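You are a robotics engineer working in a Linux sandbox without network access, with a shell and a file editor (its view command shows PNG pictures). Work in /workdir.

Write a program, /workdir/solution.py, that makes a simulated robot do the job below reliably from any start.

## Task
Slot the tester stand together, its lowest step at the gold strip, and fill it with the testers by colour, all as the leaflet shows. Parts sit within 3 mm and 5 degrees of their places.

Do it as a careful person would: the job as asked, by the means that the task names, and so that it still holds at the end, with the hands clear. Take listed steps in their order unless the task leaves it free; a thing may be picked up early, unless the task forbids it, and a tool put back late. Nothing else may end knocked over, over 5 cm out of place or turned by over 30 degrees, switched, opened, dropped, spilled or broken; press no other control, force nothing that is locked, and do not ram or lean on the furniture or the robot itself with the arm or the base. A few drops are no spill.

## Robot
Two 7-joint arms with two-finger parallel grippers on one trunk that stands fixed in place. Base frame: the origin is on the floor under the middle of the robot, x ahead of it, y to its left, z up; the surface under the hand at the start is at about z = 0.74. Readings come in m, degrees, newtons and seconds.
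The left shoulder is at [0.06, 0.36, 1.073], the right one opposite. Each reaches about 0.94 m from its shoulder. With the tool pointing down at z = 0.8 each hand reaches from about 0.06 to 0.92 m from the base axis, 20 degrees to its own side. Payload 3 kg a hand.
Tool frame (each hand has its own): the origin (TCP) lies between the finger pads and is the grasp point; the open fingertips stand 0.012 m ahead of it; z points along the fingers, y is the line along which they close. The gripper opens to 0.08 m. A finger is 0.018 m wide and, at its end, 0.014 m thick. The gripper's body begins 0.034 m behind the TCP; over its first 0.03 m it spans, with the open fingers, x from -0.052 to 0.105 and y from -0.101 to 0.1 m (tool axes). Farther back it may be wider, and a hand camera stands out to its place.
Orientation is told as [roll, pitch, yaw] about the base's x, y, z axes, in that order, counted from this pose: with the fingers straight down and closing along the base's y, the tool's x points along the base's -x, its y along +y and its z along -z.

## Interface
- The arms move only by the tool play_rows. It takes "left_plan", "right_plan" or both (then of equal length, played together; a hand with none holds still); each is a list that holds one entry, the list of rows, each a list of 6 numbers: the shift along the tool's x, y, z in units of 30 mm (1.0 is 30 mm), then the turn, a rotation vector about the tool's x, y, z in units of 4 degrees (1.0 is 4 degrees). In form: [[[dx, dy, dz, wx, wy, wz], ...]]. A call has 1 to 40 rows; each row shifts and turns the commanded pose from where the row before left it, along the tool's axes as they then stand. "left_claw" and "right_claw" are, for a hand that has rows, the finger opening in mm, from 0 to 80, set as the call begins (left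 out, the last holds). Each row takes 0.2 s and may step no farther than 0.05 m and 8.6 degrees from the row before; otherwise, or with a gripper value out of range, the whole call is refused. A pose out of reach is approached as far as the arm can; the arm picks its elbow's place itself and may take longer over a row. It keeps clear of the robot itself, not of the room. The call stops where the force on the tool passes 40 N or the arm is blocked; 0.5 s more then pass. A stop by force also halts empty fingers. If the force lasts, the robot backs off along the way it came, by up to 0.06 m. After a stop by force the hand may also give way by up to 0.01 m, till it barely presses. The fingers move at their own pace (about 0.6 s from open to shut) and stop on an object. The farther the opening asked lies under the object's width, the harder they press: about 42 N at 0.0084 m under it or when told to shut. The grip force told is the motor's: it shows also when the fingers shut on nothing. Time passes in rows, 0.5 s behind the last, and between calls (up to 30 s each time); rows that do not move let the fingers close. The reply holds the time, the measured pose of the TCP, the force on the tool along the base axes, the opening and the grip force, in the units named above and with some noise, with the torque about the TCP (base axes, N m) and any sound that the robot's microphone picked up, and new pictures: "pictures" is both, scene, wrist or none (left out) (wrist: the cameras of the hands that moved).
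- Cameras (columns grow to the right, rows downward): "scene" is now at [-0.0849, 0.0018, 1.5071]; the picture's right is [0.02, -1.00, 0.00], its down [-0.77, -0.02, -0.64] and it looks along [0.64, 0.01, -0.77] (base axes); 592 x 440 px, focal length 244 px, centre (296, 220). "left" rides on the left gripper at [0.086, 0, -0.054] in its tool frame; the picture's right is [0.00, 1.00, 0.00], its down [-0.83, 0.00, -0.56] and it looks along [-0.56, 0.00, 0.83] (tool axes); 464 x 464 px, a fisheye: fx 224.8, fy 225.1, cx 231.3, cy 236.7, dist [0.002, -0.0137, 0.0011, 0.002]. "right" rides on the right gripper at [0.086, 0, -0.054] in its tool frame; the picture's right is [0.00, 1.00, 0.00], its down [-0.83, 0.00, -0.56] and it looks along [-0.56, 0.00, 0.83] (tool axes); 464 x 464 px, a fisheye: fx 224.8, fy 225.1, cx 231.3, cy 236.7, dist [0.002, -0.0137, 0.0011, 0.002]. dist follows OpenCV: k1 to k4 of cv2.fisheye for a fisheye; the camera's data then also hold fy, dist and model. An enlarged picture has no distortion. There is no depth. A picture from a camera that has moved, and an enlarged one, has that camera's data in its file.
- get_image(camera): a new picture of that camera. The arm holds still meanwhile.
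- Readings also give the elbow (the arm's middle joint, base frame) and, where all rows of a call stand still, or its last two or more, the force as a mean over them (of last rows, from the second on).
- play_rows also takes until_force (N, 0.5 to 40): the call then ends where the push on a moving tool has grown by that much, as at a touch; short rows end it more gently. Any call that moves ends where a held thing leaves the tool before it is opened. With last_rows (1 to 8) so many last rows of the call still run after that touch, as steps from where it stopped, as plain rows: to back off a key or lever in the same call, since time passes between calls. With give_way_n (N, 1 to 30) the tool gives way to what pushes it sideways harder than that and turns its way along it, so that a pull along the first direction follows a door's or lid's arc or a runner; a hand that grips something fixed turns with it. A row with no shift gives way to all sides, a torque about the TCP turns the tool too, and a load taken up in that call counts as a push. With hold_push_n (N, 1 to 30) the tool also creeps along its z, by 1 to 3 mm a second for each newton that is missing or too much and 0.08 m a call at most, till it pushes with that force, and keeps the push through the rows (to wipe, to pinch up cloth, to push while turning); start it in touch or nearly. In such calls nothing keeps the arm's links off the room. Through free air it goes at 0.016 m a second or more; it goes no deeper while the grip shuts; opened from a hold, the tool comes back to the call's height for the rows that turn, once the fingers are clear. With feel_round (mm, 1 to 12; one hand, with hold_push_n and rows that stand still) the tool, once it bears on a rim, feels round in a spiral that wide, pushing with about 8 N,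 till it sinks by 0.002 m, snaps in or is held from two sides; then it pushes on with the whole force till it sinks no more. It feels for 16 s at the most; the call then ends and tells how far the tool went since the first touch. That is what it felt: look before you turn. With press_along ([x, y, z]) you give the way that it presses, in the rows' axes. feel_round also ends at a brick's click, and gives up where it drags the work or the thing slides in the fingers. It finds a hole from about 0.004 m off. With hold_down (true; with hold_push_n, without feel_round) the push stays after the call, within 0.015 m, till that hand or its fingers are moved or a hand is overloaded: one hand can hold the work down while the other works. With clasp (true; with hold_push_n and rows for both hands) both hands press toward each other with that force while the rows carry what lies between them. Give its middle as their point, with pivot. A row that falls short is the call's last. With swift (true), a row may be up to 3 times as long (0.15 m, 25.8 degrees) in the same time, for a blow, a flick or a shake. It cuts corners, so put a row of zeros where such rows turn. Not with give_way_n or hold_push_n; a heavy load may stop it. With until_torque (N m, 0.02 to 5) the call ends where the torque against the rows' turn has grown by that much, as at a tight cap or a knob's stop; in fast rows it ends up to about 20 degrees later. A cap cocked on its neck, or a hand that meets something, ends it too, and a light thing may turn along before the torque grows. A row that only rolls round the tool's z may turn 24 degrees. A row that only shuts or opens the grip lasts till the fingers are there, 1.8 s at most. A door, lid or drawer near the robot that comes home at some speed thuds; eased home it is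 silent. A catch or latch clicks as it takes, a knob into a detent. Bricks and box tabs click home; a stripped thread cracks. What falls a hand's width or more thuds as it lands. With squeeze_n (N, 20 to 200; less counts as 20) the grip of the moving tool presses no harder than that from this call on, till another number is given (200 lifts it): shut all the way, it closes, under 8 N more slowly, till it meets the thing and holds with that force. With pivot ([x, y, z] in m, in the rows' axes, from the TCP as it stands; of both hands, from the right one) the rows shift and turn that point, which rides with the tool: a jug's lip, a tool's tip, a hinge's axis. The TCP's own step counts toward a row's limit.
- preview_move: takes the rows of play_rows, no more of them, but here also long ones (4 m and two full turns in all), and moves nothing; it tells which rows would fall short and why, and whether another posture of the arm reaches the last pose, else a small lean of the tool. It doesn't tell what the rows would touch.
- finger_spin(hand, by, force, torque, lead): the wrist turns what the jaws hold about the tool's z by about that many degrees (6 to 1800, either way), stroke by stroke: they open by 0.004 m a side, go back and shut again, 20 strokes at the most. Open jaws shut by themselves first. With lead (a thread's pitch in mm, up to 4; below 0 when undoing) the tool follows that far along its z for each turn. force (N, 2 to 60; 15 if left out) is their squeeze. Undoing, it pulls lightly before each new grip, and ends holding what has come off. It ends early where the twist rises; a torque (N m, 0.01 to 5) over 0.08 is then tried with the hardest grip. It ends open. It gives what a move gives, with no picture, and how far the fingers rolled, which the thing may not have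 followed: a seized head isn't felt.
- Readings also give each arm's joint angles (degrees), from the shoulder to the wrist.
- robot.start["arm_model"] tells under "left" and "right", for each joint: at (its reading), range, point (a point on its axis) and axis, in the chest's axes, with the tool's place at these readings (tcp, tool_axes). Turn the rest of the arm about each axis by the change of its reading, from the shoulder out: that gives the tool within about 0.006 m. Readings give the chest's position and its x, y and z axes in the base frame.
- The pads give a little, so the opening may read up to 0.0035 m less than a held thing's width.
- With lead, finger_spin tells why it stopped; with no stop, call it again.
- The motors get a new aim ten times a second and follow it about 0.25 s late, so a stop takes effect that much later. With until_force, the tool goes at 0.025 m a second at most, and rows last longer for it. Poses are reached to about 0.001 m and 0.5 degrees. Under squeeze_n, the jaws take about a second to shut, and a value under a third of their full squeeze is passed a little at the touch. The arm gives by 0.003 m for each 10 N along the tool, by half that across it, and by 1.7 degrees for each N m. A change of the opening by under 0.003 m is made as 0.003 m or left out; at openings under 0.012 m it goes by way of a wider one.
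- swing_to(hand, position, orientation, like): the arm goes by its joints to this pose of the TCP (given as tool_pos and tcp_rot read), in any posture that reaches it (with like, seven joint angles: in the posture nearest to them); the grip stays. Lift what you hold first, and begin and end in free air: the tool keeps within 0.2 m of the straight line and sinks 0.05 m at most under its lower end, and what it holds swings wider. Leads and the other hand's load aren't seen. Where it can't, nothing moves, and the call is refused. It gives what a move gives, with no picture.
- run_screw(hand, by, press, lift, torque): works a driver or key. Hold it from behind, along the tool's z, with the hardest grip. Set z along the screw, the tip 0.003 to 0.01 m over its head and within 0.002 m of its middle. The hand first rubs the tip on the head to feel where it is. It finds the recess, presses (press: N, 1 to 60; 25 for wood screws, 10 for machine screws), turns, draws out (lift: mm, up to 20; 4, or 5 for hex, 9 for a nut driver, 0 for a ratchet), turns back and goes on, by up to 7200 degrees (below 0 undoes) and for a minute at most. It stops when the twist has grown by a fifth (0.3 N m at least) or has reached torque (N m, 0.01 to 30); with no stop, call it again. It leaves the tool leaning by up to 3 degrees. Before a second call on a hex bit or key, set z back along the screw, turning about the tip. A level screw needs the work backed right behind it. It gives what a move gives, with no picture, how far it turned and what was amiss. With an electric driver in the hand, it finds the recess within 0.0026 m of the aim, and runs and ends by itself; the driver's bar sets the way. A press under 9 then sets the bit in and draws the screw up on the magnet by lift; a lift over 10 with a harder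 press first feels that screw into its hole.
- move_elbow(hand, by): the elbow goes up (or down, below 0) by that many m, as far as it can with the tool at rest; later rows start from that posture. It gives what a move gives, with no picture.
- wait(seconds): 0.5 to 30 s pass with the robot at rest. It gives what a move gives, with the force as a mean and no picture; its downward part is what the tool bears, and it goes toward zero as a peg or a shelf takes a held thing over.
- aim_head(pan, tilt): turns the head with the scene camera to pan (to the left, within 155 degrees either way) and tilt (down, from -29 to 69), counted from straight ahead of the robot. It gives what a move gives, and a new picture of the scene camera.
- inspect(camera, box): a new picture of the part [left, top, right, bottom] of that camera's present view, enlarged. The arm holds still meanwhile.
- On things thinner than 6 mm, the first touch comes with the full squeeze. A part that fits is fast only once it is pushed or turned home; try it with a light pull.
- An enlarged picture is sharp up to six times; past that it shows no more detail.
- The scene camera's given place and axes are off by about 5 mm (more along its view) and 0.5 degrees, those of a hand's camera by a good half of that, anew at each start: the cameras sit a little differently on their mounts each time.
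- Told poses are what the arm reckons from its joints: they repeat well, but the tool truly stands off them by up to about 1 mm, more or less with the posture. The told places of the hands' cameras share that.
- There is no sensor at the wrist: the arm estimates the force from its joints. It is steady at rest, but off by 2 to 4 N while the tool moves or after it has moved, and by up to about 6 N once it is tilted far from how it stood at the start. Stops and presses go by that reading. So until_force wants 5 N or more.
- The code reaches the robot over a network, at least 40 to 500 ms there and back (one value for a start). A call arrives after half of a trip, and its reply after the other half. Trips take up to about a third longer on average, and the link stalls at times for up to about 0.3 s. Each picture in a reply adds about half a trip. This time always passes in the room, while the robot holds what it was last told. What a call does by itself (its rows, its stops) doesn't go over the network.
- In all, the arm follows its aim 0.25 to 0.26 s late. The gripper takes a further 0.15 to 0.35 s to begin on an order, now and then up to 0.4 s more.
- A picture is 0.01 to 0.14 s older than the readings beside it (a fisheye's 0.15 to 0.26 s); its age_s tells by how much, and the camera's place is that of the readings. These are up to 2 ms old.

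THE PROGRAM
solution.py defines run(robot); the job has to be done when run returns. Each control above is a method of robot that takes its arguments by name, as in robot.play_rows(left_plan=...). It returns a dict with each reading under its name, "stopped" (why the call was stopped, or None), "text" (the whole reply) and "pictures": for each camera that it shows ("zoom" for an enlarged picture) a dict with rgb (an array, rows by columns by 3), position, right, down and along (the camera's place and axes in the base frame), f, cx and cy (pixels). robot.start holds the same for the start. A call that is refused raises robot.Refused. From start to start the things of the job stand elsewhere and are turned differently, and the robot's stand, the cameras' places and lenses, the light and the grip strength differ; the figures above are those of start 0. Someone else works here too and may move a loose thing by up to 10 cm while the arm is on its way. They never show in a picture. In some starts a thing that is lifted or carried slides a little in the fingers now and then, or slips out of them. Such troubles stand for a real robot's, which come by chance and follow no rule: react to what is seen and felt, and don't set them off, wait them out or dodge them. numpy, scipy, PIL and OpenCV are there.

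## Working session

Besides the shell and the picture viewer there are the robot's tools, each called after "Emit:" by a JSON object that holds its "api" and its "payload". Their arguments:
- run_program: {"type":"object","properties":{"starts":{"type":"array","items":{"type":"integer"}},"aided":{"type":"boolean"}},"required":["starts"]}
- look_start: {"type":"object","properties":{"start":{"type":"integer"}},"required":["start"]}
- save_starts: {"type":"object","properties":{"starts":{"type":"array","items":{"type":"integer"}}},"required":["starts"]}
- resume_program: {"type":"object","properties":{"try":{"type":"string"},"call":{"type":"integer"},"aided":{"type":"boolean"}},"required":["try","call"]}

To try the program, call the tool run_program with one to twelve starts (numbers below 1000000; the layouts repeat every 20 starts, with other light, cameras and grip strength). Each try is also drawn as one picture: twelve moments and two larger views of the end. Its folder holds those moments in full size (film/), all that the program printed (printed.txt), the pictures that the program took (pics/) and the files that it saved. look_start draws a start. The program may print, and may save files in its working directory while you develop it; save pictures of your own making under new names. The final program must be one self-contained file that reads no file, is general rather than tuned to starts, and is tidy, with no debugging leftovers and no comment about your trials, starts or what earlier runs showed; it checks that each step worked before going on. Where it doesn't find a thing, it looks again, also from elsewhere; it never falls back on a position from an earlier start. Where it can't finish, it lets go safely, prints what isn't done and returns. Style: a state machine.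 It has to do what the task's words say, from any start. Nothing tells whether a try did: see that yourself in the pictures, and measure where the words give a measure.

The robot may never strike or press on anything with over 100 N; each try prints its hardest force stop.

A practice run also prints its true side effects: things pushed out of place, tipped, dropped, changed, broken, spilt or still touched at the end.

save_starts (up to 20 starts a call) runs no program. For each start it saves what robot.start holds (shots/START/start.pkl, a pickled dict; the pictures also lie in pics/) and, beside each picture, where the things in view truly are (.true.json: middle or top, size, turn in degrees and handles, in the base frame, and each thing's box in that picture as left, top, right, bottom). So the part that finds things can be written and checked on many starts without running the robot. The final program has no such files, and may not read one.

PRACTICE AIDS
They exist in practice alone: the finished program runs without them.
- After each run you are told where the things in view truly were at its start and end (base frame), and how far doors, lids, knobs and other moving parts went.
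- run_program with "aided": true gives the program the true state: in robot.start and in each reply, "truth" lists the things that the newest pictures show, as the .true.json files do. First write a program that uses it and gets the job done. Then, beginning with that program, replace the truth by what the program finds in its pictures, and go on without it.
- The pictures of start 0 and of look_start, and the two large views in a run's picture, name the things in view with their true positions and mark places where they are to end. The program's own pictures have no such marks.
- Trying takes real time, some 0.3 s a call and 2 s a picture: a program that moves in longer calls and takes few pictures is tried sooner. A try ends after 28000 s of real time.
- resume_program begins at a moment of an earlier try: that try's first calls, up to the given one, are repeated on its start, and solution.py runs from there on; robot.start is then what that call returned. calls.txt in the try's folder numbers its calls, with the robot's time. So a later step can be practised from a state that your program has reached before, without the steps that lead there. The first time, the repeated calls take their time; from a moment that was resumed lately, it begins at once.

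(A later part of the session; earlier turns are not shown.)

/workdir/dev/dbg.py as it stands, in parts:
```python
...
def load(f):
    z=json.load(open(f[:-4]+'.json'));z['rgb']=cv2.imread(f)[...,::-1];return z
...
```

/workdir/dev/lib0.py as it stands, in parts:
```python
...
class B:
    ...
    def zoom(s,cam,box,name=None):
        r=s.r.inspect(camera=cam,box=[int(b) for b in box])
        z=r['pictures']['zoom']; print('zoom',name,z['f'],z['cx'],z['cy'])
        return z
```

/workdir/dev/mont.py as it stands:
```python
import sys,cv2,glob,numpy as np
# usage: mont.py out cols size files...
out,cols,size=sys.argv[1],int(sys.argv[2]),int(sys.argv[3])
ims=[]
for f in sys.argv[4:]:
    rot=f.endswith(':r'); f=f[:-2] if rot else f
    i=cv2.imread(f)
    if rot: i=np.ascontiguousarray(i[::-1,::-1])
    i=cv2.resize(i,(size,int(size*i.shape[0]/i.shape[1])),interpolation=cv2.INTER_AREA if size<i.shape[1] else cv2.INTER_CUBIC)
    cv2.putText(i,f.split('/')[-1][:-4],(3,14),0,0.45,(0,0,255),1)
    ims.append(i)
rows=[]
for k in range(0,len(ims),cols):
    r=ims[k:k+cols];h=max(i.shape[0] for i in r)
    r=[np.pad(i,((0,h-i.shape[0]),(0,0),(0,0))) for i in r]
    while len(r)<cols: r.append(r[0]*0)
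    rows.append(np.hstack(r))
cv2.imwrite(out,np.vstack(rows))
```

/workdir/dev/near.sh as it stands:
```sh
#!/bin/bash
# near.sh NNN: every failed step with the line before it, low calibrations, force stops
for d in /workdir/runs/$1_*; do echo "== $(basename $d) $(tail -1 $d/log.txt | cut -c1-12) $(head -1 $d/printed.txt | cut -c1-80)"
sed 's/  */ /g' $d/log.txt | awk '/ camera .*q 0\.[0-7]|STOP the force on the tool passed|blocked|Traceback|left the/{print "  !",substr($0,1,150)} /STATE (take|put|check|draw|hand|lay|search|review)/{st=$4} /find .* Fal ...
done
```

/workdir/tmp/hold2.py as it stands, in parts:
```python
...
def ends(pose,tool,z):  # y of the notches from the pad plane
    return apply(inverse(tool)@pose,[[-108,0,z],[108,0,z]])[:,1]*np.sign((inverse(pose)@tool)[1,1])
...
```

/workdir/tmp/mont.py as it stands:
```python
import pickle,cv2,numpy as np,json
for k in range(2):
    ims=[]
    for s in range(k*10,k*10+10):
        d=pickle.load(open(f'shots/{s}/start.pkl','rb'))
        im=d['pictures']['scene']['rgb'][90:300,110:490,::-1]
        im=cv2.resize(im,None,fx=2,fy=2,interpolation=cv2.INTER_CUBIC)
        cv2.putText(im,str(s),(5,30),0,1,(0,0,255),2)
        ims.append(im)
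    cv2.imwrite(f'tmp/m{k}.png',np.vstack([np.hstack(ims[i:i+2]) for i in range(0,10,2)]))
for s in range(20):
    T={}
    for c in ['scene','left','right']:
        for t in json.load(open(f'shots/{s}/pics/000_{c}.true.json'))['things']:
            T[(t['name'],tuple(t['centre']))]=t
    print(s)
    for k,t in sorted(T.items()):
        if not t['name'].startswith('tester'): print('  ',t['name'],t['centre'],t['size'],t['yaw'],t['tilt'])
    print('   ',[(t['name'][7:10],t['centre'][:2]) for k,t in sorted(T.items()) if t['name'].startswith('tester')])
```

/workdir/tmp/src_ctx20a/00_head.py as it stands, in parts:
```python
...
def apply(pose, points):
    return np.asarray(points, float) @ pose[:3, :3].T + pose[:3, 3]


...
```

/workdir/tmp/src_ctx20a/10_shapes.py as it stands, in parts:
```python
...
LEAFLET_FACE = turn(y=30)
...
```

Emit:
{"api": "run_program", "payload": {"starts": [412,413,414,415,416,417,418,419,420,421,422,423]}}

```text
start 412: the program ran to its end; ended at 767 s after 431 calls; force stops 0; side effects: none; picture: runs/066_start412/film.png
truly, at the start (base frame, m): stand plinth middle [0.711, -0.055, 0.753], turned -94.0 degrees; stepped cheek middle [0.73, -0.243, 0.82], turned -2.0 degrees; stepped cheek middle [0.728, -0.293, 0.82], turned -2.0 degrees; cross brace middle [0.726, -0.343, 0.766], turned -2.0 degrees; header sign middle [0.724, -0.393, 0.801], turned -2.0 degrees; tester pot middle [0.524, -0.293, 0.76], turned 112.0 degrees; tester pot middle [0.514, 0.035, 0.76], turned 54.0 degrees; tester pot middle [0.684, -0.507, 0.76], turned -111.0 degrees; pot shelf middle [0.685, 0.255, 0.746], turned 0.0 degrees; tester dropper middle [0.5, 0.396, 0.784], turned -51.0 degrees; tester dropper middle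 [0.437, -0.289, 0.784], turned 110.0 degrees; tester dropper middle [0.463, 0.254, 0.784], turned -34.0 degrees; tester dropper middle [0.514, -0.08, 0.784], turned 135.0 degrees; bottle shelf middle [0.642, 0.162, 0.746], turned -10.0 degrees; tester spray middle [0.47, 0.142, 0.784], turned 156.0 degrees; tester spray middle [0.433, -0.36, 0.784], turned 166.0 degrees
truly, at the end (base frame, m): stand plinth middle [0.711, -0.055, 0.753], turned -94.0 degrees; stepped cheek middle [0.723, 0.053, 0.826], turned -4.0 degrees; stepped cheek middle [0.71, -0.163, 0.826], turned -4.0 degrees; cross brace middle [0.722, -0.055, 0.797], turned 86.0 degrees; header sign middle [0.804, -0.061, 0.92], turned 86.0 degrees; tester pot middle [0.648, 0.014, 0.81], turned 19.0 degrees; tester pot middle [0.644, -0.05, 0.81], turned 63.0 degrees; tester pot middle [0.641, -0.115, 0.81], turned -179.0 degrees; pot shelf middle [0.644, -0.051, 0.792], turned 86.0 degrees; tester dropper middle [0.706, 0.02, 0.866], turned 35.0 degrees; tester dropper middle [0.702, -0.03, 0.866], turned -110.0 degrees; tester dropper middle [0.7, -0.08, 0.866], turned 109.0 degrees; tester dropper middle [0.697, -0.13, 0.866], turned 69.0 degrees; bottle shelf middle [0.76, -0.058, 0.856], turned 86.0 degrees; tester spray middle [0.765, 0.017, 0.898], turned -102.0 degrees; tester spray middle [0.762, -0.033, 0.898], turned -2.0 degrees
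The stand is built and filled.

start 413: the program ran to its end; ended at 749 s after 422 calls; force stops 0; side effects: none; picture: runs/066_start413/film.png
truly, at the start (base frame, m): stand plinth middle [0.71, -0.075, 0.753], turned -81.0 degrees; stepped cheek middle [0.722, -0.32, 0.82], turned -6.0 degrees; stepped cheek middle [0.717, -0.369, 0.82], turned -6.0 degrees; cross brace middle [0.712, -0.419, 0.766], turned -6.0 degrees; header sign middle [0.706, -0.469, 0.801], turned -6.0 degrees; tester pot middle [0.512, -0.014, 0.76], turned 21.0 degrees; tester pot middle [0.497, 0.091, 0.76], turned 13.0 degrees; tester pot middle [0.5, -0.361, 0.76], turned 24.0 degrees; pot shelf middle [0.663, 0.244, 0.746], turned 15.0 degrees; tester dropper middle [0.505, 0.246, 0.784], turned -178.0 degrees; tester dropper middle [0.5, -0.433, 0.784], turned -113.0 degrees; tester dropper middle [0.493, 0.176, 0.784], turned 131.0 degrees; tester dropper middle [0.441, 0.119, 0.784], turned -85.0 degrees; bottle shelf middle [0.691, 0.127, 0.746], turned -3.0 degrees; tester spray middle [0.463, -0.263, 0.784], turned 93.0 degrees; tester spray middle [0.478, -0.142, 0.784], turned 78.0 degrees
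truly, at the end (base frame, m): stand plinth middle [0.695, -0.077, 0.753], turned -81.0 degrees; stepped cheek middle [0.683, 0.031, 0.826], turned 9.0 degrees; stepped cheek middle [0.717, -0.182, 0.826], turned 9.0 degrees; cross brace middle [0.705, -0.075, 0.797], turned 99.0 degrees; header sign middle [0.786, -0.062, 0.92], turned 99.0 degrees; tester pot middle [0.618, -0.024, 0.81], turned 15.0 degrees; tester pot middle [0.628, -0.087, 0.81], turned 19.0 degrees; tester pot middle [0.638, -0.151, 0.81], turned -61.0 degrees; pot shelf middle [0.628, -0.088, 0.792], turned 99.0 degrees; tester dropper middle [0.672, -0.004, 0.866], turned -63.0 degrees; tester dropper middle [0.681, -0.055, 0.866], turned 178.0 degrees; tester dropper middle [0.689, -0.104, 0.866], turned -118.0 degrees; tester dropper middle [0.696, -0.153, 0.866], turned -139.0 degrees; bottle shelf middle [0.685, -0.079, 0.824], turned 99.0 degrees; tester spray middle [0.731, 0.005, 0.898], turned -33.0 degrees; tester spray middle [0.739, -0.045, 0.898], turned -18.0 degrees
The stand is built and filled.

start 414: the program ran to its end; ended at 748 s after 412 calls; force stops 0; side effects: none; picture: runs/066_start414/film.png
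truly, at the start (base frame, m): stand plinth middle [0.649, -0.038, 0.753], turned -92.0 degrees; stepped cheek middle [0.65, -0.238, 0.82], turned 6.0 degrees; stepped cheek middle [0.655, -0.288, 0.82], turned 6.0 degrees; cross brace middle [0.66, -0.338, 0.766], turned 6.0 degrees; header sign middle [0.665, -0.387, 0.801], turned 6.0 degrees; tester pot middle [0.461, -0.042, 0.76], turned -29.0 degrees; tester pot middle [0.484, 0.047, 0.76], turned -168.0 degrees; tester pot middle [0.411, -0.291, 0.76], turned -173.0 degrees; pot shelf middle [0.611, 0.235, 0.746], turned 10.0 degrees; tester dropper middle [0.433, 0.419, 0.784], turned -33.0 degrees; tester dropper middle [0.44, -0.413, 0.784], turned 98.0 degrees; tester dropper middle [0.447, 0.127, 0.784], turned -22.0 degrees; tester dropper middle [0.398, -0.003, 0.784], turned -102.0 degrees; bottle shelf middle [0.652, 0.144, 0.746], turned 0.0 degrees; tester spray middle [0.631, 0.437, 0.784], turned 58.0 degrees; tester spray middle [0.437, -0.208, 0.784], turned -48.0 degrees
truly, at the end (base frame, m): stand plinth middle [0.649, -0.038, 0.753], turned -92.0 degrees; stepped cheek middle [0.658, 0.07, 0.826], turned -2.0 degrees; stepped cheek middle [0.651, -0.146, 0.826], turned -2.0 degrees; cross brace middle [0.659, -0.038, 0.797], turned 88.0 degrees; header sign middle [0.742, -0.041, 0.92], turned 88.0 degrees; tester pot middle [0.584, 0.028, 0.81], turned -31.0 degrees; tester pot middle [0.582, -0.037, 0.81], turned -158.0 degrees; tester pot middle [0.58, -0.101, 0.81], turned 17.0 degrees; pot shelf middle [0.582, -0.036, 0.792], turned 88.0 degrees; tester dropper middle [0.642, 0.037, 0.866], turned 115.0 degrees; tester dropper middle [0.64, -0.012, 0.866], turned -42.0 degrees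; tester dropper middle [0.639, -0.063, 0.866], turned -27.0 degrees; tester dropper middle [0.636, -0.112, 0.866], turned 163.0 degrees; bottle shelf middle [0.639, -0.038, 0.824], turned 88.0 degrees; tester spray middle [0.701, 0.034, 0.898], turned 131.0 degrees; tester spray middle [0.699, -0.015, 0.898], turned 160.0 degrees
The stand is built and filled.

start 415: the program ran to its end; ended at 740 s after 417 calls; force stops 0; side effects: none; picture: runs/066_start415/film.png
truly, at the start (base frame, m): stand plinth middle [0.504, -0.08, 0.753], turned 2.0 degrees; stepped cheek middle [0.505, -0.281, 0.82], turned -17.0 degrees; stepped cheek middle [0.49, -0.329, 0.82], turned -17.0 degrees; cross brace middle [0.476, -0.377, 0.766], turned -17.0 degrees; header sign middle [0.461, -0.425, 0.801], turned -17.0 degrees; tester pot middle [0.253, -0.436, 0.76], turned -91.0 degrees; tester pot middle [0.346, 0.42, 0.76], turned -59.0 degrees; tester pot middle [0.309, -0.031, 0.76], turned -87.0 degrees; pot shelf middle [0.468, 0.262, 0.746], turned 0.0 degrees; tester dropper middle [0.242, 0.158, 0.784], turned -177.0 degrees; tester dropper middle [0.234, -0.135, 0.784], turned 7.0 degrees; tester dropper middle [0.314, 0.055, 0.784], turned 140.0 degrees; tester dropper middle [0.481, 0.084, 0.784], turned -7.0 degrees; bottle shelf middle [0.485, 0.17, 0.746], turned 0.0 degrees; tester spray middle [0.311, -0.147, 0.784], turned 138.0 degrees; tester spray middle [0.242, -0.274, 0.784], turned -106.0 degrees
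truly, at the end (base frame, m): stand plinth middle [0.504, -0.08, 0.753], turned 2.0 degrees; stepped cheek middle [0.396, -0.079, 0.826], turned 92.0 degrees; stepped cheek middle [0.612, -0.072, 0.826], turned 92.0 degrees; cross brace middle [0.504, -0.07, 0.797], turned 2.0 degrees; header sign middle [0.501, 0.012, 0.92], turned -178.0 degrees; tester pot middle [0.443, -0.15, 0.81], turned -120.0 degrees; tester pot middle [0.507, -0.149, 0.81], turned -165.0 degrees; tester pot middle [0.572, -0.147, 0.81], turned -14.0 degrees; pot shelf middle [0.507, -0.148, 0.792], turned 2.0 degrees; tester dropper middle [0.43, -0.094, 0.866], turned -175.0 degrees; tester dropper middle [0.48, -0.092, 0.866], turned -111.0 degrees; tester dropper middle [0.53, -0.09, 0.866], turned -131.0 degrees; tester dropper middle [0.579, -0.089, 0.866], turned -117.0 degrees; bottle shelf middle [0.503, -0.033, 0.856], turned 2.0 degrees; tester spray middle [0.428, -0.035, 0.898], turned 50.0 degrees; tester spray middle [0.479, -0.034, 0.898], turned 163.0 degrees
The stand is built and filled.

start 416: the program ran to its end; ended at 827 s after 460 calls; force stops 0; side effects: none; picture: runs/066_start416/film.png
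truly, at the start (base frame, m): stand plinth middle [0.768, 0.037, 0.753], turned -180.0 degrees; stepped cheek middle [0.704, -0.121, 0.82], turned -2.0 degrees; stepped cheek middle [0.702, -0.171, 0.82], turned -2.0 degrees; cross brace middle [0.701, -0.22, 0.766], turned -2.0 degrees; header sign middle [0.699, -0.27, 0.801], turned -2.0 degrees; tester pot middle [0.556, -0.395, 0.76], turned 82.0 degrees; tester pot middle [0.468, 0.466, 0.76], turned 118.0 degrees; tester pot middle [0.484, -0.215, 0.76], turned -113.0 degrees; pot shelf middle [0.619, 0.316, 0.746], turned 4.0 degrees; tester dropper middle [0.459, 0.318, 0.784], turned 90.0 degrees; tester dropper middle [0.754, -0.406, 0.784], turned 74.0 degrees; tester dropper middle [0.524, -0.011, 0.784], turned -178.0 degrees; tester dropper middle [0.464, -0.329, 0.784], turned -68.0 degrees; bottle shelf middle [0.658, 0.207, 0.746], turned 6.0 degrees; tester spray middle [0.578, 0.064, 0.784], turned -34.0 degrees; tester spray middle [0.579, -0.045, 0.784], turned 157.0 degrees
truly, at the end (base frame, m): stand plinth middle [0.692, 0.036, 0.753], turned -179.0 degrees; stepped cheek middle [0.8, 0.033, 0.826], turned -89.0 degrees; stepped cheek middle [0.584, 0.029, 0.826], turned -89.0 degrees; cross brace middle [0.692, 0.026, 0.797], turned 1.0 degrees; header sign middle [0.694, -0.056, 0.92], turned 1.0 degrees; tester pot middle [0.755, 0.104, 0.81], turned 84.0 degrees; tester pot middle [0.69, 0.103, 0.81], turned 147.0 degrees; tester pot middle [0.626, 0.102, 0.81], turned -114.0 degrees; pot shelf middle [0.691, 0.103, 0.792], turned 1.0 degrees; tester dropper middle [0.766, 0.048, 0.866], turned 152.0 degrees; tester dropper middle [0.716, 0.047, 0.866], turned -66.0 degrees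; tester dropper middle [0.667, 0.046, 0.866], turned 136.0 degrees; tester dropper middle [0.616, 0.045, 0.866], turned -70.0 degrees; bottle shelf middle [0.691, 0.046, 0.824], turned 1.0 degrees; tester spray middle [0.768, -0.011, 0.898], turned -92.0 degrees; tester spray middle [0.718, -0.011, 0.898], turned -160.0 degrees
The stand is built and filled.

start 417: the program ran to its end; ended at 742 s after 403 calls; force stops 0; side effects: none; picture: runs/066_start417/film.png
truly, at the start (base frame, m): stand plinth middle [0.503, -0.039, 0.753], turned -94.0 degrees; stepped cheek middle [0.602, -0.226, 0.82], turned -1.0 degrees; stepped cheek middle [0.601, -0.276, 0.82], turned -1.0 degrees; cross brace middle [0.6, -0.326, 0.766], turned -1.0 degrees; header sign middle [0.6, -0.376, 0.801], turned -1.0 degrees; tester pot middle [0.328, -0.224, 0.76], turned 41.0 degrees; tester pot middle [0.268, 0.221, 0.76], turned 18.0 degrees; tester pot middle [0.354, -0.375, 0.76], turned -47.0 degrees; pot shelf middle [0.471, 0.265, 0.746], turned 3.0 degrees; tester dropper middle [0.29, 0.123, 0.784], turned 20.0 degrees; tester dropper middle [0.387, -0.3, 0.784], turned 150.0 degrees; tester dropper middle [0.295, 0.35, 0.784], turned -6.0 degrees; tester dropper middle [0.258, -0.144, 0.784], turned 39.0 degrees; bottle shelf middle [0.471, 0.184, 0.746], turned 0.0 degrees; tester spray middle [0.291, -0.043, 0.784], turned -90.0 degrees; tester spray middle [0.341, -0.445, 0.784], turned -4.0 degrees
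truly, at the end (base frame, m): stand plinth middle [0.502, -0.039, 0.753], turned -94.0 degrees; stepped cheek middle [0.515, 0.069, 0.826], turned -4.0 degrees; stepped cheek middle [0.5, -0.147, 0.826], turned -4.0 degrees; cross brace middle [0.513, -0.039, 0.797], turned 86.0 degrees; header sign middle [0.594, -0.046, 0.92], turned 86.0 degrees; tester pot middle [0.44, 0.03, 0.81], turned 52.0 degrees; tester pot middle [0.435, -0.034, 0.81], turned -51.0 degrees; tester pot middle [0.431, -0.098, 0.81], turned 177.0 degrees; pot shelf middle [0.435, -0.033, 0.792], turned -94.0 degrees; tester dropper middle [0.497, 0.037, 0.866], turned -14.0 degrees; tester dropper middle [0.494, -0.012, 0.866], turned -36.0 degrees; tester dropper middle [0.49, -0.063, 0.866], turned 154.0 degrees; tester dropper middle [0.486, -0.113, 0.866], turned 77.0 degrees; bottle shelf middle [0.551, -0.043, 0.856], turned 86.0 degrees; tester spray middle [0.557, 0.032, 0.898], turned 101.0 degrees; tester spray middle [0.552, -0.018, 0.898], turned -138.0 degrees
The stand is built and filled.

start 418: the program ran to its end; ended at 663 s after 376 calls; force stops 0; side effects: none; picture: runs/066_start418/film.png
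truly, at the start (base frame, m): stand plinth middle [0.611, 0.053, 0.753], turned -91.0 degrees; stepped cheek middle [0.599, -0.161, 0.82], turned 5.0 degrees; stepped cheek middle [0.603, -0.211, 0.82], turned 5.0 degrees; cross brace middle [0.607, -0.261, 0.766], turned 5.0 degrees; header sign middle [0.611, -0.31, 0.801], turned 5.0 degrees; tester pot middle [0.379, -0.019, 0.76], turned -38.0 degrees; tester pot middle [0.425, 0.202, 0.76], turned -33.0 degrees; tester pot middle [0.393, -0.205, 0.76], turned -125.0 degrees; pot shelf middle [0.603, 0.349, 0.746], turned 2.0 degrees; tester dropper middle [0.359, 0.268, 0.784], turned 36.0 degrees; tester dropper middle [0.458, -0.38, 0.784], turned 132.0 degrees; tester dropper middle [0.425, 0.341, 0.784], turned 88.0 degrees; tester dropper middle [0.374, -0.113, 0.784], turned 41.0 degrees; bottle shelf middle [0.613, 0.259, 0.746], turned 0.0 degrees; tester spray middle [0.441, 0.28, 0.784], turned 103.0 degrees; tester spray middle [0.37, 0.127, 0.784], turned 140.0 degrees
truly, at the end (base frame, m): stand plinth middle [0.611, 0.053, 0.753], turned -91.0 degrees; stepped cheek middle [0.617, 0.161, 0.826], turned -1.0 degrees; stepped cheek middle [0.615, -0.055, 0.826], turned -1.0 degrees; cross brace middle [0.621, 0.053, 0.797], turned -91.0 degrees; header sign middle [0.703, 0.052, 0.92], turned 89.0 degrees; tester pot middle [0.544, 0.117, 0.81], turned -23.0 degrees; tester pot middle [0.544, 0.053, 0.81], turned 144.0 degrees; tester pot middle [0.543, -0.011, 0.81], turned 71.0 degrees; pot shelf middle [0.544, 0.053, 0.792], turned 89.0 degrees; tester dropper middle [0.602, 0.128, 0.866], turned -100.0 degrees; tester dropper middle [0.601, 0.078, 0.866], turned 8.0 degrees; tester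 dropper middle [0.602, 0.027, 0.866], turned -95.0 degrees; tester dropper middle [0.6, -0.023, 0.866], turned 69.0 degrees; bottle shelf middle [0.659, 0.052, 0.856], turned 89.0 degrees; tester spray middle [0.66, 0.126, 0.898], turned -93.0 degrees; tester spray middle [0.66, 0.076, 0.898], turned -10.0 degrees
The stand is built and filled.

start 419: the program ran to its end; ended at 788 s after 434 calls; force stops 0; side effects: none; picture: runs/066_start419/film.png
truly, at the start (base frame, m): stand plinth middle [0.615, -0.019, 0.753], turned -174.0 degrees; stepped cheek middle [0.666, -0.229, 0.82], turned -14.0 degrees; stepped cheek middle [0.654, -0.277, 0.82], turned -14.0 degrees; cross brace middle [0.641, -0.326, 0.766], turned -14.0 degrees; header sign middle [0.629, -0.374, 0.801], turned -14.0 degrees; tester pot middle [0.398, -0.136, 0.76], turned 6.0 degrees; tester pot middle [0.416, 0.016, 0.76], turned -90.0 degrees; tester pot middle [0.342, -0.062, 0.76], turned -79.0 degrees; pot shelf middle [0.559, 0.32, 0.746], turned -2.0 degrees; tester dropper middle [0.401, 0.389, 0.784], turned 81.0 degrees; tester dropper middle [0.352, -0.405, 0.784], turned -149.0 degrees; tester dropper middle [0.402, 0.45, 0.784], turned -168.0 degrees; tester dropper middle [0.423, -0.278, 0.784], turned -61.0 degrees; bottle shelf middle [0.556, 0.221, 0.746], turned 3.0 degrees; tester spray middle [0.399, 0.125, 0.784], turned -10.0 degrees; tester spray middle [0.349, 0.201, 0.784], turned 22.0 degrees
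truly, at the end (base frame, m): stand plinth middle [0.615, -0.019, 0.753], turned -174.0 degrees; stepped cheek middle [0.723, -0.011, 0.826], turned -84.0 degrees; stepped cheek middle [0.508, -0.035, 0.826], turned -84.0 degrees; cross brace middle [0.616, -0.029, 0.797], turned -174.0 degrees; header sign middle [0.625, -0.11, 0.92], turned 7.0 degrees; tester pot middle [0.672, 0.056, 0.81], turned -62.0 degrees; tester pot middle [0.608, 0.048, 0.81], turned -161.0 degrees; tester pot middle [0.544, 0.041, 0.81], turned -2.0 degrees; pot shelf middle [0.608, 0.049, 0.792], turned 6.0 degrees; tester dropper middle [0.689, 0.001, 0.866], turned 120.0 degrees; tester dropper middle [0.64, -0.005, 0.866], turned -7.0 degrees; tester dropper middle [0.59, -0.01, 0.866], turned -102.0 degrees; tester dropper middle [0.541, -0.016, 0.866], turned -43.0 degrees; bottle shelf middle [0.62, -0.066, 0.856], turned 6.0 degrees; tester spray middle [0.695, -0.058, 0.898], turned 71.0 degrees; tester spray middle [0.645, -0.063, 0.898], turned 88.0 degrees
The stand is built and filled.

start 420: the program ran to its end; ended at 774 s after 400 calls; force stops 0; side effects: none; picture: runs/066_start420/film.png
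truly, at the start (base frame, m): stand plinth middle [0.588, -0.025, 0.753], turned -7.0 degrees; stepped cheek middle [0.635, -0.192, 0.82], turned 0.0 degrees; stepped cheek middle [0.635, -0.242, 0.82], turned 0.0 degrees; cross brace middle [0.634, -0.292, 0.766], turned 0.0 degrees; header sign middle [0.634, -0.342, 0.801], turned 0.0 degrees; tester pot middle [0.379, -0.222, 0.76], turned 20.0 degrees; tester pot middle [0.343, 0.102, 0.76], turned 78.0 degrees; tester pot middle [0.343, -0.374, 0.76], turned -153.0 degrees; pot shelf middle [0.561, 0.3, 0.746], turned 3.0 degrees; tester dropper middle [0.481, 0.5, 0.784], turned 134.0 degrees; tester dropper middle [0.405, -0.32, 0.784], turned -160.0 degrees; tester dropper middle [0.408, 0.093, 0.784], turned 99.0 degrees; tester dropper middle [0.409, -0.04, 0.784], turned -175.0 degrees; bottle shelf middle [0.566, 0.216, 0.746], turned 0.0 degrees; tester spray middle [0.394, 0.018, 0.784], turned -60.0 degrees; tester spray middle [0.588, -0.447, 0.784], turned 37.0 degrees
truly, at the end (base frame, m): stand plinth middle [0.588, -0.025, 0.753], turned -7.0 degrees; stepped cheek middle [0.482, -0.006, 0.826], turned 83.0 degrees; stepped cheek middle [0.696, -0.033, 0.826], turned 83.0 degrees; cross brace middle [0.59, -0.015, 0.797], turned -7.0 degrees; header sign middle [0.6, 0.066, 0.92], turned 173.0 degrees; tester pot middle [0.516, -0.083, 0.81], turned -78.0 degrees; tester pot middle [0.579, -0.092, 0.81], turned 82.0 degrees; tester pot middle [0.642, -0.1, 0.81], turned 136.0 degrees; pot shelf middle [0.579, -0.092, 0.792], turned -7.0 degrees; tester dropper middle [0.513, -0.026, 0.866], turned -92.0 degrees; tester dropper middle [0.562, -0.033, 0.866], turned 117.0 degrees; tester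 dropper middle [0.612, -0.039, 0.866], turned 179.0 degrees; tester dropper middle [0.662, -0.045, 0.866], turned -141.0 degrees; bottle shelf middle [0.594, 0.023, 0.856], turned -7.0 degrees; tester spray middle [0.52, 0.033, 0.898], turned 7.0 degrees; tester spray middle [0.569, 0.026, 0.898], turned 44.0 degrees
The stand is built and filled.

start 421: the program ran to its end; ended at 925 s after 459 calls; force stops 0; side effects: none; picture: runs/066_start421/film.png
truly, at the start (base frame, m): stand plinth middle [0.722, 0.112, 0.753], turned -92.0 degrees; stepped cheek middle [0.706, -0.13, 0.82], turned 16.0 degrees; stepped cheek middle [0.719, -0.178, 0.82], turned 16.0 degrees; cross brace middle [0.733, -0.226, 0.766], turned 16.0 degrees; header sign middle [0.747, -0.274, 0.801], turned 16.0 degrees; tester pot middle [0.528, 0.037, 0.76], turned -57.0 degrees; tester pot middle [0.433, 0.261, 0.76], turned 125.0 degrees; tester pot middle [0.461, -0.334, 0.76], turned -69.0 degrees; pot shelf middle [0.695, 0.416, 0.746], turned 1.0 degrees; tester dropper middle [0.779, 0.581, 0.784], turned -26.0 degrees; tester dropper middle [0.5, -0.138, 0.784], turned -74.0 degrees; tester dropper middle [0.473, -0.027, 0.784], turned -34.0 degrees; tester dropper middle [0.423, 0.359, 0.784], turned 79.0 degrees; bottle shelf middle [0.691, 0.312, 0.746], turned 2.0 degrees; tester spray middle [0.614, 0.581, 0.784], turned 174.0 degrees; tester spray middle [0.441, -0.208, 0.784], turned -9.0 degrees
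truly, at the end (base frame, m): stand plinth middle [0.664, 0.113, 0.753], turned -91.0 degrees; stepped cheek middle [0.671, 0.221, 0.826], turned -1.0 degrees; stepped cheek middle [0.668, 0.005, 0.826], turned -1.0 degrees; cross brace middle [0.674, 0.113, 0.797], turned 89.0 degrees; header sign middle [0.757, 0.112, 0.92], turned 89.0 degrees; tester pot middle [0.598, 0.178, 0.81], turned -42.0 degrees; tester pot middle [0.597, 0.113, 0.81], turned -59.0 degrees; tester pot middle [0.597, 0.05, 0.81], turned 152.0 degrees; pot shelf middle [0.597, 0.114, 0.792], turned 89.0 degrees; tester dropper middle [0.655, 0.189, 0.866], turned -26.0 degrees; tester dropper middle [0.653, 0.138, 0.866], turned -48.0 degrees; tester dropper middle [0.653, 0.088, 0.866], turned -20.0 degrees; tester dropper middle [0.652, 0.038, 0.866], turned -90.0 degrees; bottle shelf middle [0.712, 0.112, 0.856], turned 89.0 degrees; tester spray middle [0.713, 0.187, 0.898], turned -111.0 degrees; tester spray middle [0.713, 0.137, 0.898], turned -133.0 degrees
The stand is built and filled.

start 422: the program ran to its end; ended at 821 s after 402 calls; force stops 0; side effects: none; picture: runs/066_start422/film.png
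truly, at the start (base frame, m): stand plinth middle [0.591, 0.016, 0.753], turned -101.0 degrees; stepped cheek middle [0.59, -0.181, 0.82], turned 2.0 degrees; stepped cheek middle [0.592, -0.231, 0.82], turned 2.0 degrees; cross brace middle [0.594, -0.281, 0.766], turned 2.0 degrees; header sign middle [0.596, -0.331, 0.801], turned 2.0 degrees; tester pot middle [0.433, -0.407, 0.76], turned -12.0 degrees; tester pot middle [0.34, 0.242, 0.76], turned -74.0 degrees; tester pot middle [0.373, -0.21, 0.76], turned 105.0 degrees; pot shelf middle [0.589, 0.322, 0.746], turned -1.0 degrees; tester dropper middle [0.413, 0.209, 0.784], turned -92.0 degrees; tester dropper middle [0.642, -0.395, 0.784], turned -61.0 degrees; tester dropper middle [0.346, -0.117, 0.784], turned 28.0 degrees; tester dropper middle [0.413, -0.121, 0.784], turned 5.0 degrees; bottle shelf middle [0.589, 0.222, 0.746], turned 2.0 degrees; tester spray middle [0.41, -0.046, 0.784], turned -177.0 degrees; tester spray middle [0.513, -0.436, 0.784], turned -116.0 degrees
truly, at the end (base frame, m): stand plinth middle [0.591, 0.016, 0.753], turned -101.0 degrees; stepped cheek middle [0.618, 0.121, 0.826], turned -11.0 degrees; stepped cheek middle [0.575, -0.091, 0.826], turned -11.0 degrees; cross brace middle [0.601, 0.014, 0.797], turned -101.0 degrees; header sign middle [0.682, -0.002, 0.92], turned 79.0 degrees; tester pot middle [0.538, 0.091, 0.81], turned -128.0 degrees; tester pot middle [0.525, 0.029, 0.81], turned -88.0 degrees; tester pot middle [0.513, -0.035, 0.81], turned -104.0 degrees; pot shelf middle [0.525, 0.029, 0.792], turned 79.0 degrees; tester dropper middle [0.596, 0.09, 0.866], turned 91.0 degrees; tester dropper middle [0.585, 0.041, 0.866], turned -135.0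 degrees; tester dropper middle [0.576, -0.008, 0.866], turned 104.0 degrees; tester dropper middle [0.566, -0.057, 0.866], turned 5.0 degrees; bottle shelf middle [0.638, 0.006, 0.856], turned 79.0 degrees; tester spray middle [0.653, 0.079, 0.898], turned -113.0 degrees; tester spray middle [0.643, 0.03, 0.898], turned 159.0 degrees
The stand is built and filled.

start 423: the program ran to its end; ended at 740 s after 386 calls; force stops 0; side effects: none; picture: runs/066_start423/film.png
truly, at the start (base frame, m): stand plinth middle [0.606, 0.054, 0.753], turned 82.0 degrees; stepped cheek middle [0.585, -0.135, 0.82], turned 0.0 degrees; stepped cheek middle [0.585, -0.185, 0.82], turned 0.0 degrees; cross brace middle [0.585, -0.235, 0.766], turned 0.0 degrees; header sign middle [0.585, -0.285, 0.801], turned 0.0 degrees; tester pot middle [0.366, -0.243, 0.76], turned 164.0 degrees; tester pot middle [0.414, 0.079, 0.76], turned 178.0 degrees; tester pot middle [0.397, -0.157, 0.76], turned -120.0 degrees; pot shelf middle [0.578, 0.356, 0.746], turned -2.0 degrees; tester dropper middle [0.402, 0.31, 0.784], turned -134.0 degrees; tester dropper middle [0.412, -0.337, 0.784], turned -33.0 degrees; tester dropper middle [0.361, -0.091, 0.784], turned -93.0 degrees; tester dropper middle [0.431, -0.042, 0.784], turned 69.0 degrees; bottle shelf middle [0.566, 0.257, 0.746], turned -4.0 degrees; tester spray middle [0.409, 0.016, 0.784], turned 133.0 degrees; tester spray middle [0.624, -0.36, 0.784], turned -43.0 degrees
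truly, at the end (base frame, m): stand plinth middle [0.607, 0.054, 0.753], turned 82.0 degrees; stepped cheek middle [0.588, -0.052, 0.826], turned 172.0 degrees; stepped cheek middle [0.616, 0.162, 0.826], turned 172.0 degrees; cross brace middle [0.597, 0.055, 0.797], turned -98.0 degrees; header sign middle [0.516, 0.066, 0.92], turned -98.0 degrees; tester pot middle [0.666, -0.018, 0.81], turned 156.0 degrees; tester pot middle [0.674, 0.045, 0.81], turned -12.0 degrees; tester pot middle [0.683, 0.109, 0.81], turned -116.0 degrees; pot shelf middle [0.674, 0.045, 0.792], turned -98.0 degrees; tester dropper middle [0.608, -0.022, 0.866], turned -127.0 degrees; tester dropper middle [0.614, 0.028, 0.866], turned -26.0 degrees; tester dropper middle [0.62, 0.078, 0.866], turned -179.0 degrees; tester dropper middle [0.627, 0.128, 0.866], turned -92.0 degrees; bottle shelf middle [0.617, 0.053, 0.824], turned -98.0 degrees; tester spray middle [0.549, -0.013, 0.898], turned -70.0 degrees; tester spray middle [0.557, 0.036, 0.898], turned -36.0 degrees
The stand is built and filled.
```

```bash
cd /workdir; dev/near.sh 066
```

```text
== 066_start412 767.0 #431 S The stand is built and filled.
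   #303 take red dropper <- 
  ! 709.9 #397 play_ r 4 [ 684.2 -506.8 955.7] [ 0.1 -20. 15. ] F [-1.9 0.1 0.4] gap 0.0 STOP the held thing left the tool 
   #398 put green pot <- 
== 066_start413 748.5 #422 S The stand is built and filled.
== 066_start414 747.9 #412 S The stand is built and filled.
   #124 take pot shelf <- 
   #125 take pot shelf <- 
== 066_start415 740.2 #417 S The stand is built and filled.
   #323 take blue dropper <- 335.7 #196 find black spray False near
== 066_start416 826.7 #460 S The stand is built and filled.
   #177 put pot shelf <- 305.0 #175 SLIDE pot shelf l False end-home [ 0.8 -0.3 10.9] miss 11.7 fails 0
== 066_start417 741.7 #403 S The stand is built and filled.
== 066_start418 662.8 #376 S The stand is built and filled.
== 066_start419 788.0 #434 S The stand is built and filled.
  ! 270.6 #155 play_ l 3 [555.8 499. 781.6] [ -0.2 -0.1 -44.9] F [ 1. 1.3 -2.1] gap 0.0 STOP the held thing left the tool 
   #156 take middle shelf <- 
  ! 724.3 #398 play_ l 3 [341.6 -61.1 796.2] [ 0.1 -20. -105. ] F [ 0.4 0.9 -2.1] gap 21.6 STOP the held thing left the tool 
   #399 take green pot <- 
== 066_start420 773.1 #400 S The stand is built and filled.
== 066_start421 923.9 #459 S The stand is built and filled.
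  ! 330.7 #173 swing l 0 [695. 301.1 928.3] [ 0.2 -0.3 -56.8] F [ 1.3 -2.4 -1. ] gap 0.0 STOP the held thing left the tool stopped (left hand): the held t
   #174 put pot shelf <- 
== 066_start422 820.6 #402 S The stand is built and filled.
  ! 676.4 #335 play_ r 5 [ 431.5 -407.3 944.2] [ 0. -19.9 149.9] F [ 1.6 -0.6 -1.9] gap 0.0 STOP the held thing left the tool 
   #336 put white pot <- 
== 066_start423 739.8 #386 S The stand is built and filled.
```

```bash
cd /workdir; cat > dev/ends.sh <<'EOF'
#!/bin/bash
# ends.sh NNN: montage of the review views (head; or left hand's view where the stand faces away) -> tmp/m.png
cd /workdir; files=""
for d in runs/$1_*; do s=${d##*start}; k=3; case $((s%20)) in 3|10) k=2;; esac
files="$files $(ls $d/pics/*zoom.png | tail -$k | head -1)"; done
python3 dev/mont.py tmp/m.png 4 380 $files
EOF
chmod +x dev/ends.sh; dev/ends.sh 066
cat > tmp/leaf20.py <<'EOF'
exec(open('/workdir/dev/dbg.py').read())
import glob,json
tiles=[]
for s in range(400,420):
    d=glob.glob(f'/workdir/runs/06[36]_start{s}')[0]
    st=pickle.load(open(sorted(glob.glob(d+'/job_*.pkl'))[0],'rb')); pose=st['things']['leaflet'][0]@LEAFLET_FACE
    best=None
    for f in sorted(glob.glob(d+'/pics/*zoom.png'))[:2]:
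        c=json.load(open(f[:-4]+'.json')); im=cv2.imread(f)
        ys,zs=np.meshgrid(np.linspace(-40,-212,150),np.linspace(150,0,130))
        P=apply(pose,np.c_[np.zeros(ys.size),ys.ravel(),zs.ravel()])/1000-c['position']
        z=P@c['along']; u=P@c['right']/z*c['f']+c['cx']; v=P@c['down']/z*c['f']+c['cy']
        t=cv2.remap(im,u.reshape(ys.shape).astype('f4'),v.reshape(ys.shape).astype('f4'),cv2.INTER_CUBIC)
        if best is None or (t>0).mean()>(best>0).mean(): best=t
    tiles.append(cv2.resize(best,None,fx=1.5,fy=1.5,interpolation=cv2.INTER_CUBIC))
cv2.imwrite('/workdir/tmp/a.png',np.vstack([np.hstack(tiles[i:i+5]) for i in range(0,20,5)]))
EOF
python3 tmp/leaf20.py
```

```text
(no output)
```

View /workdir/tmp/m.png

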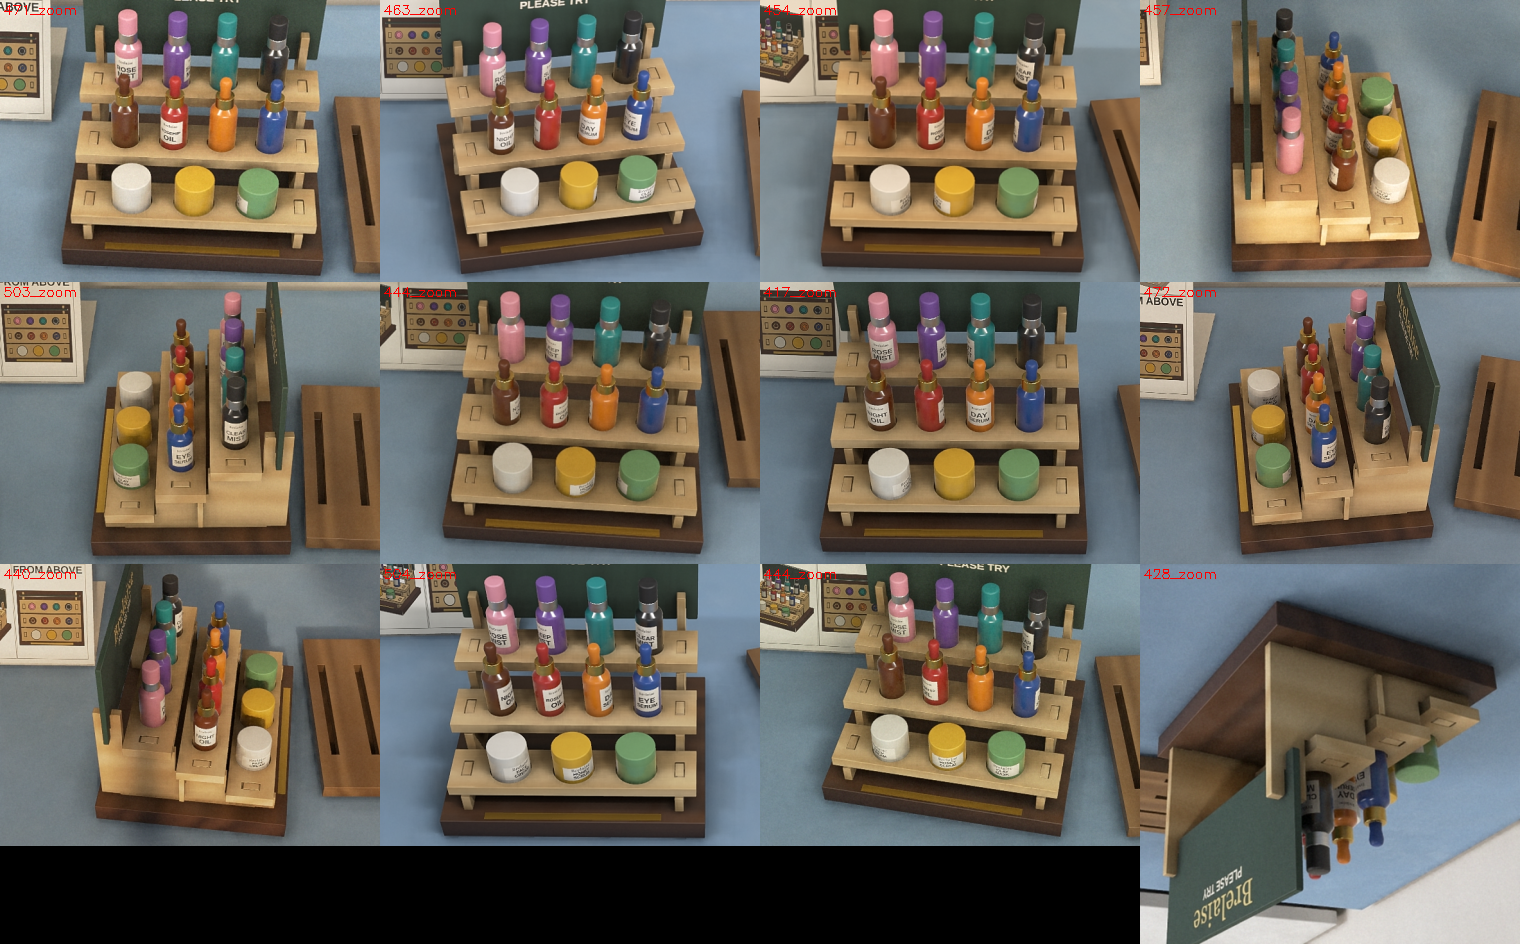

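View /workdir/tmp/a.png

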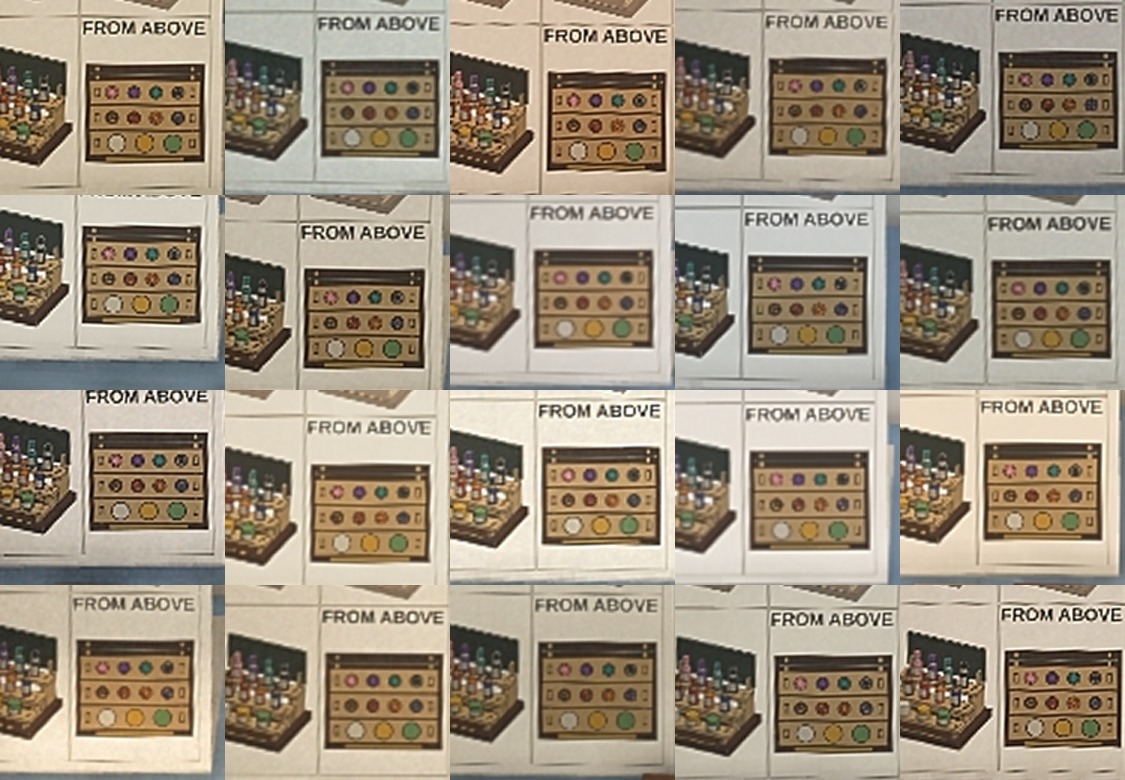

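```bash
cd /workdir; rm -rf runs/03[0-9]_* runs/02[0-9]_* 2>/dev/null; df -h . | tail -1
```

```text
/dev/vda        252G   12G   70G  15% /
```

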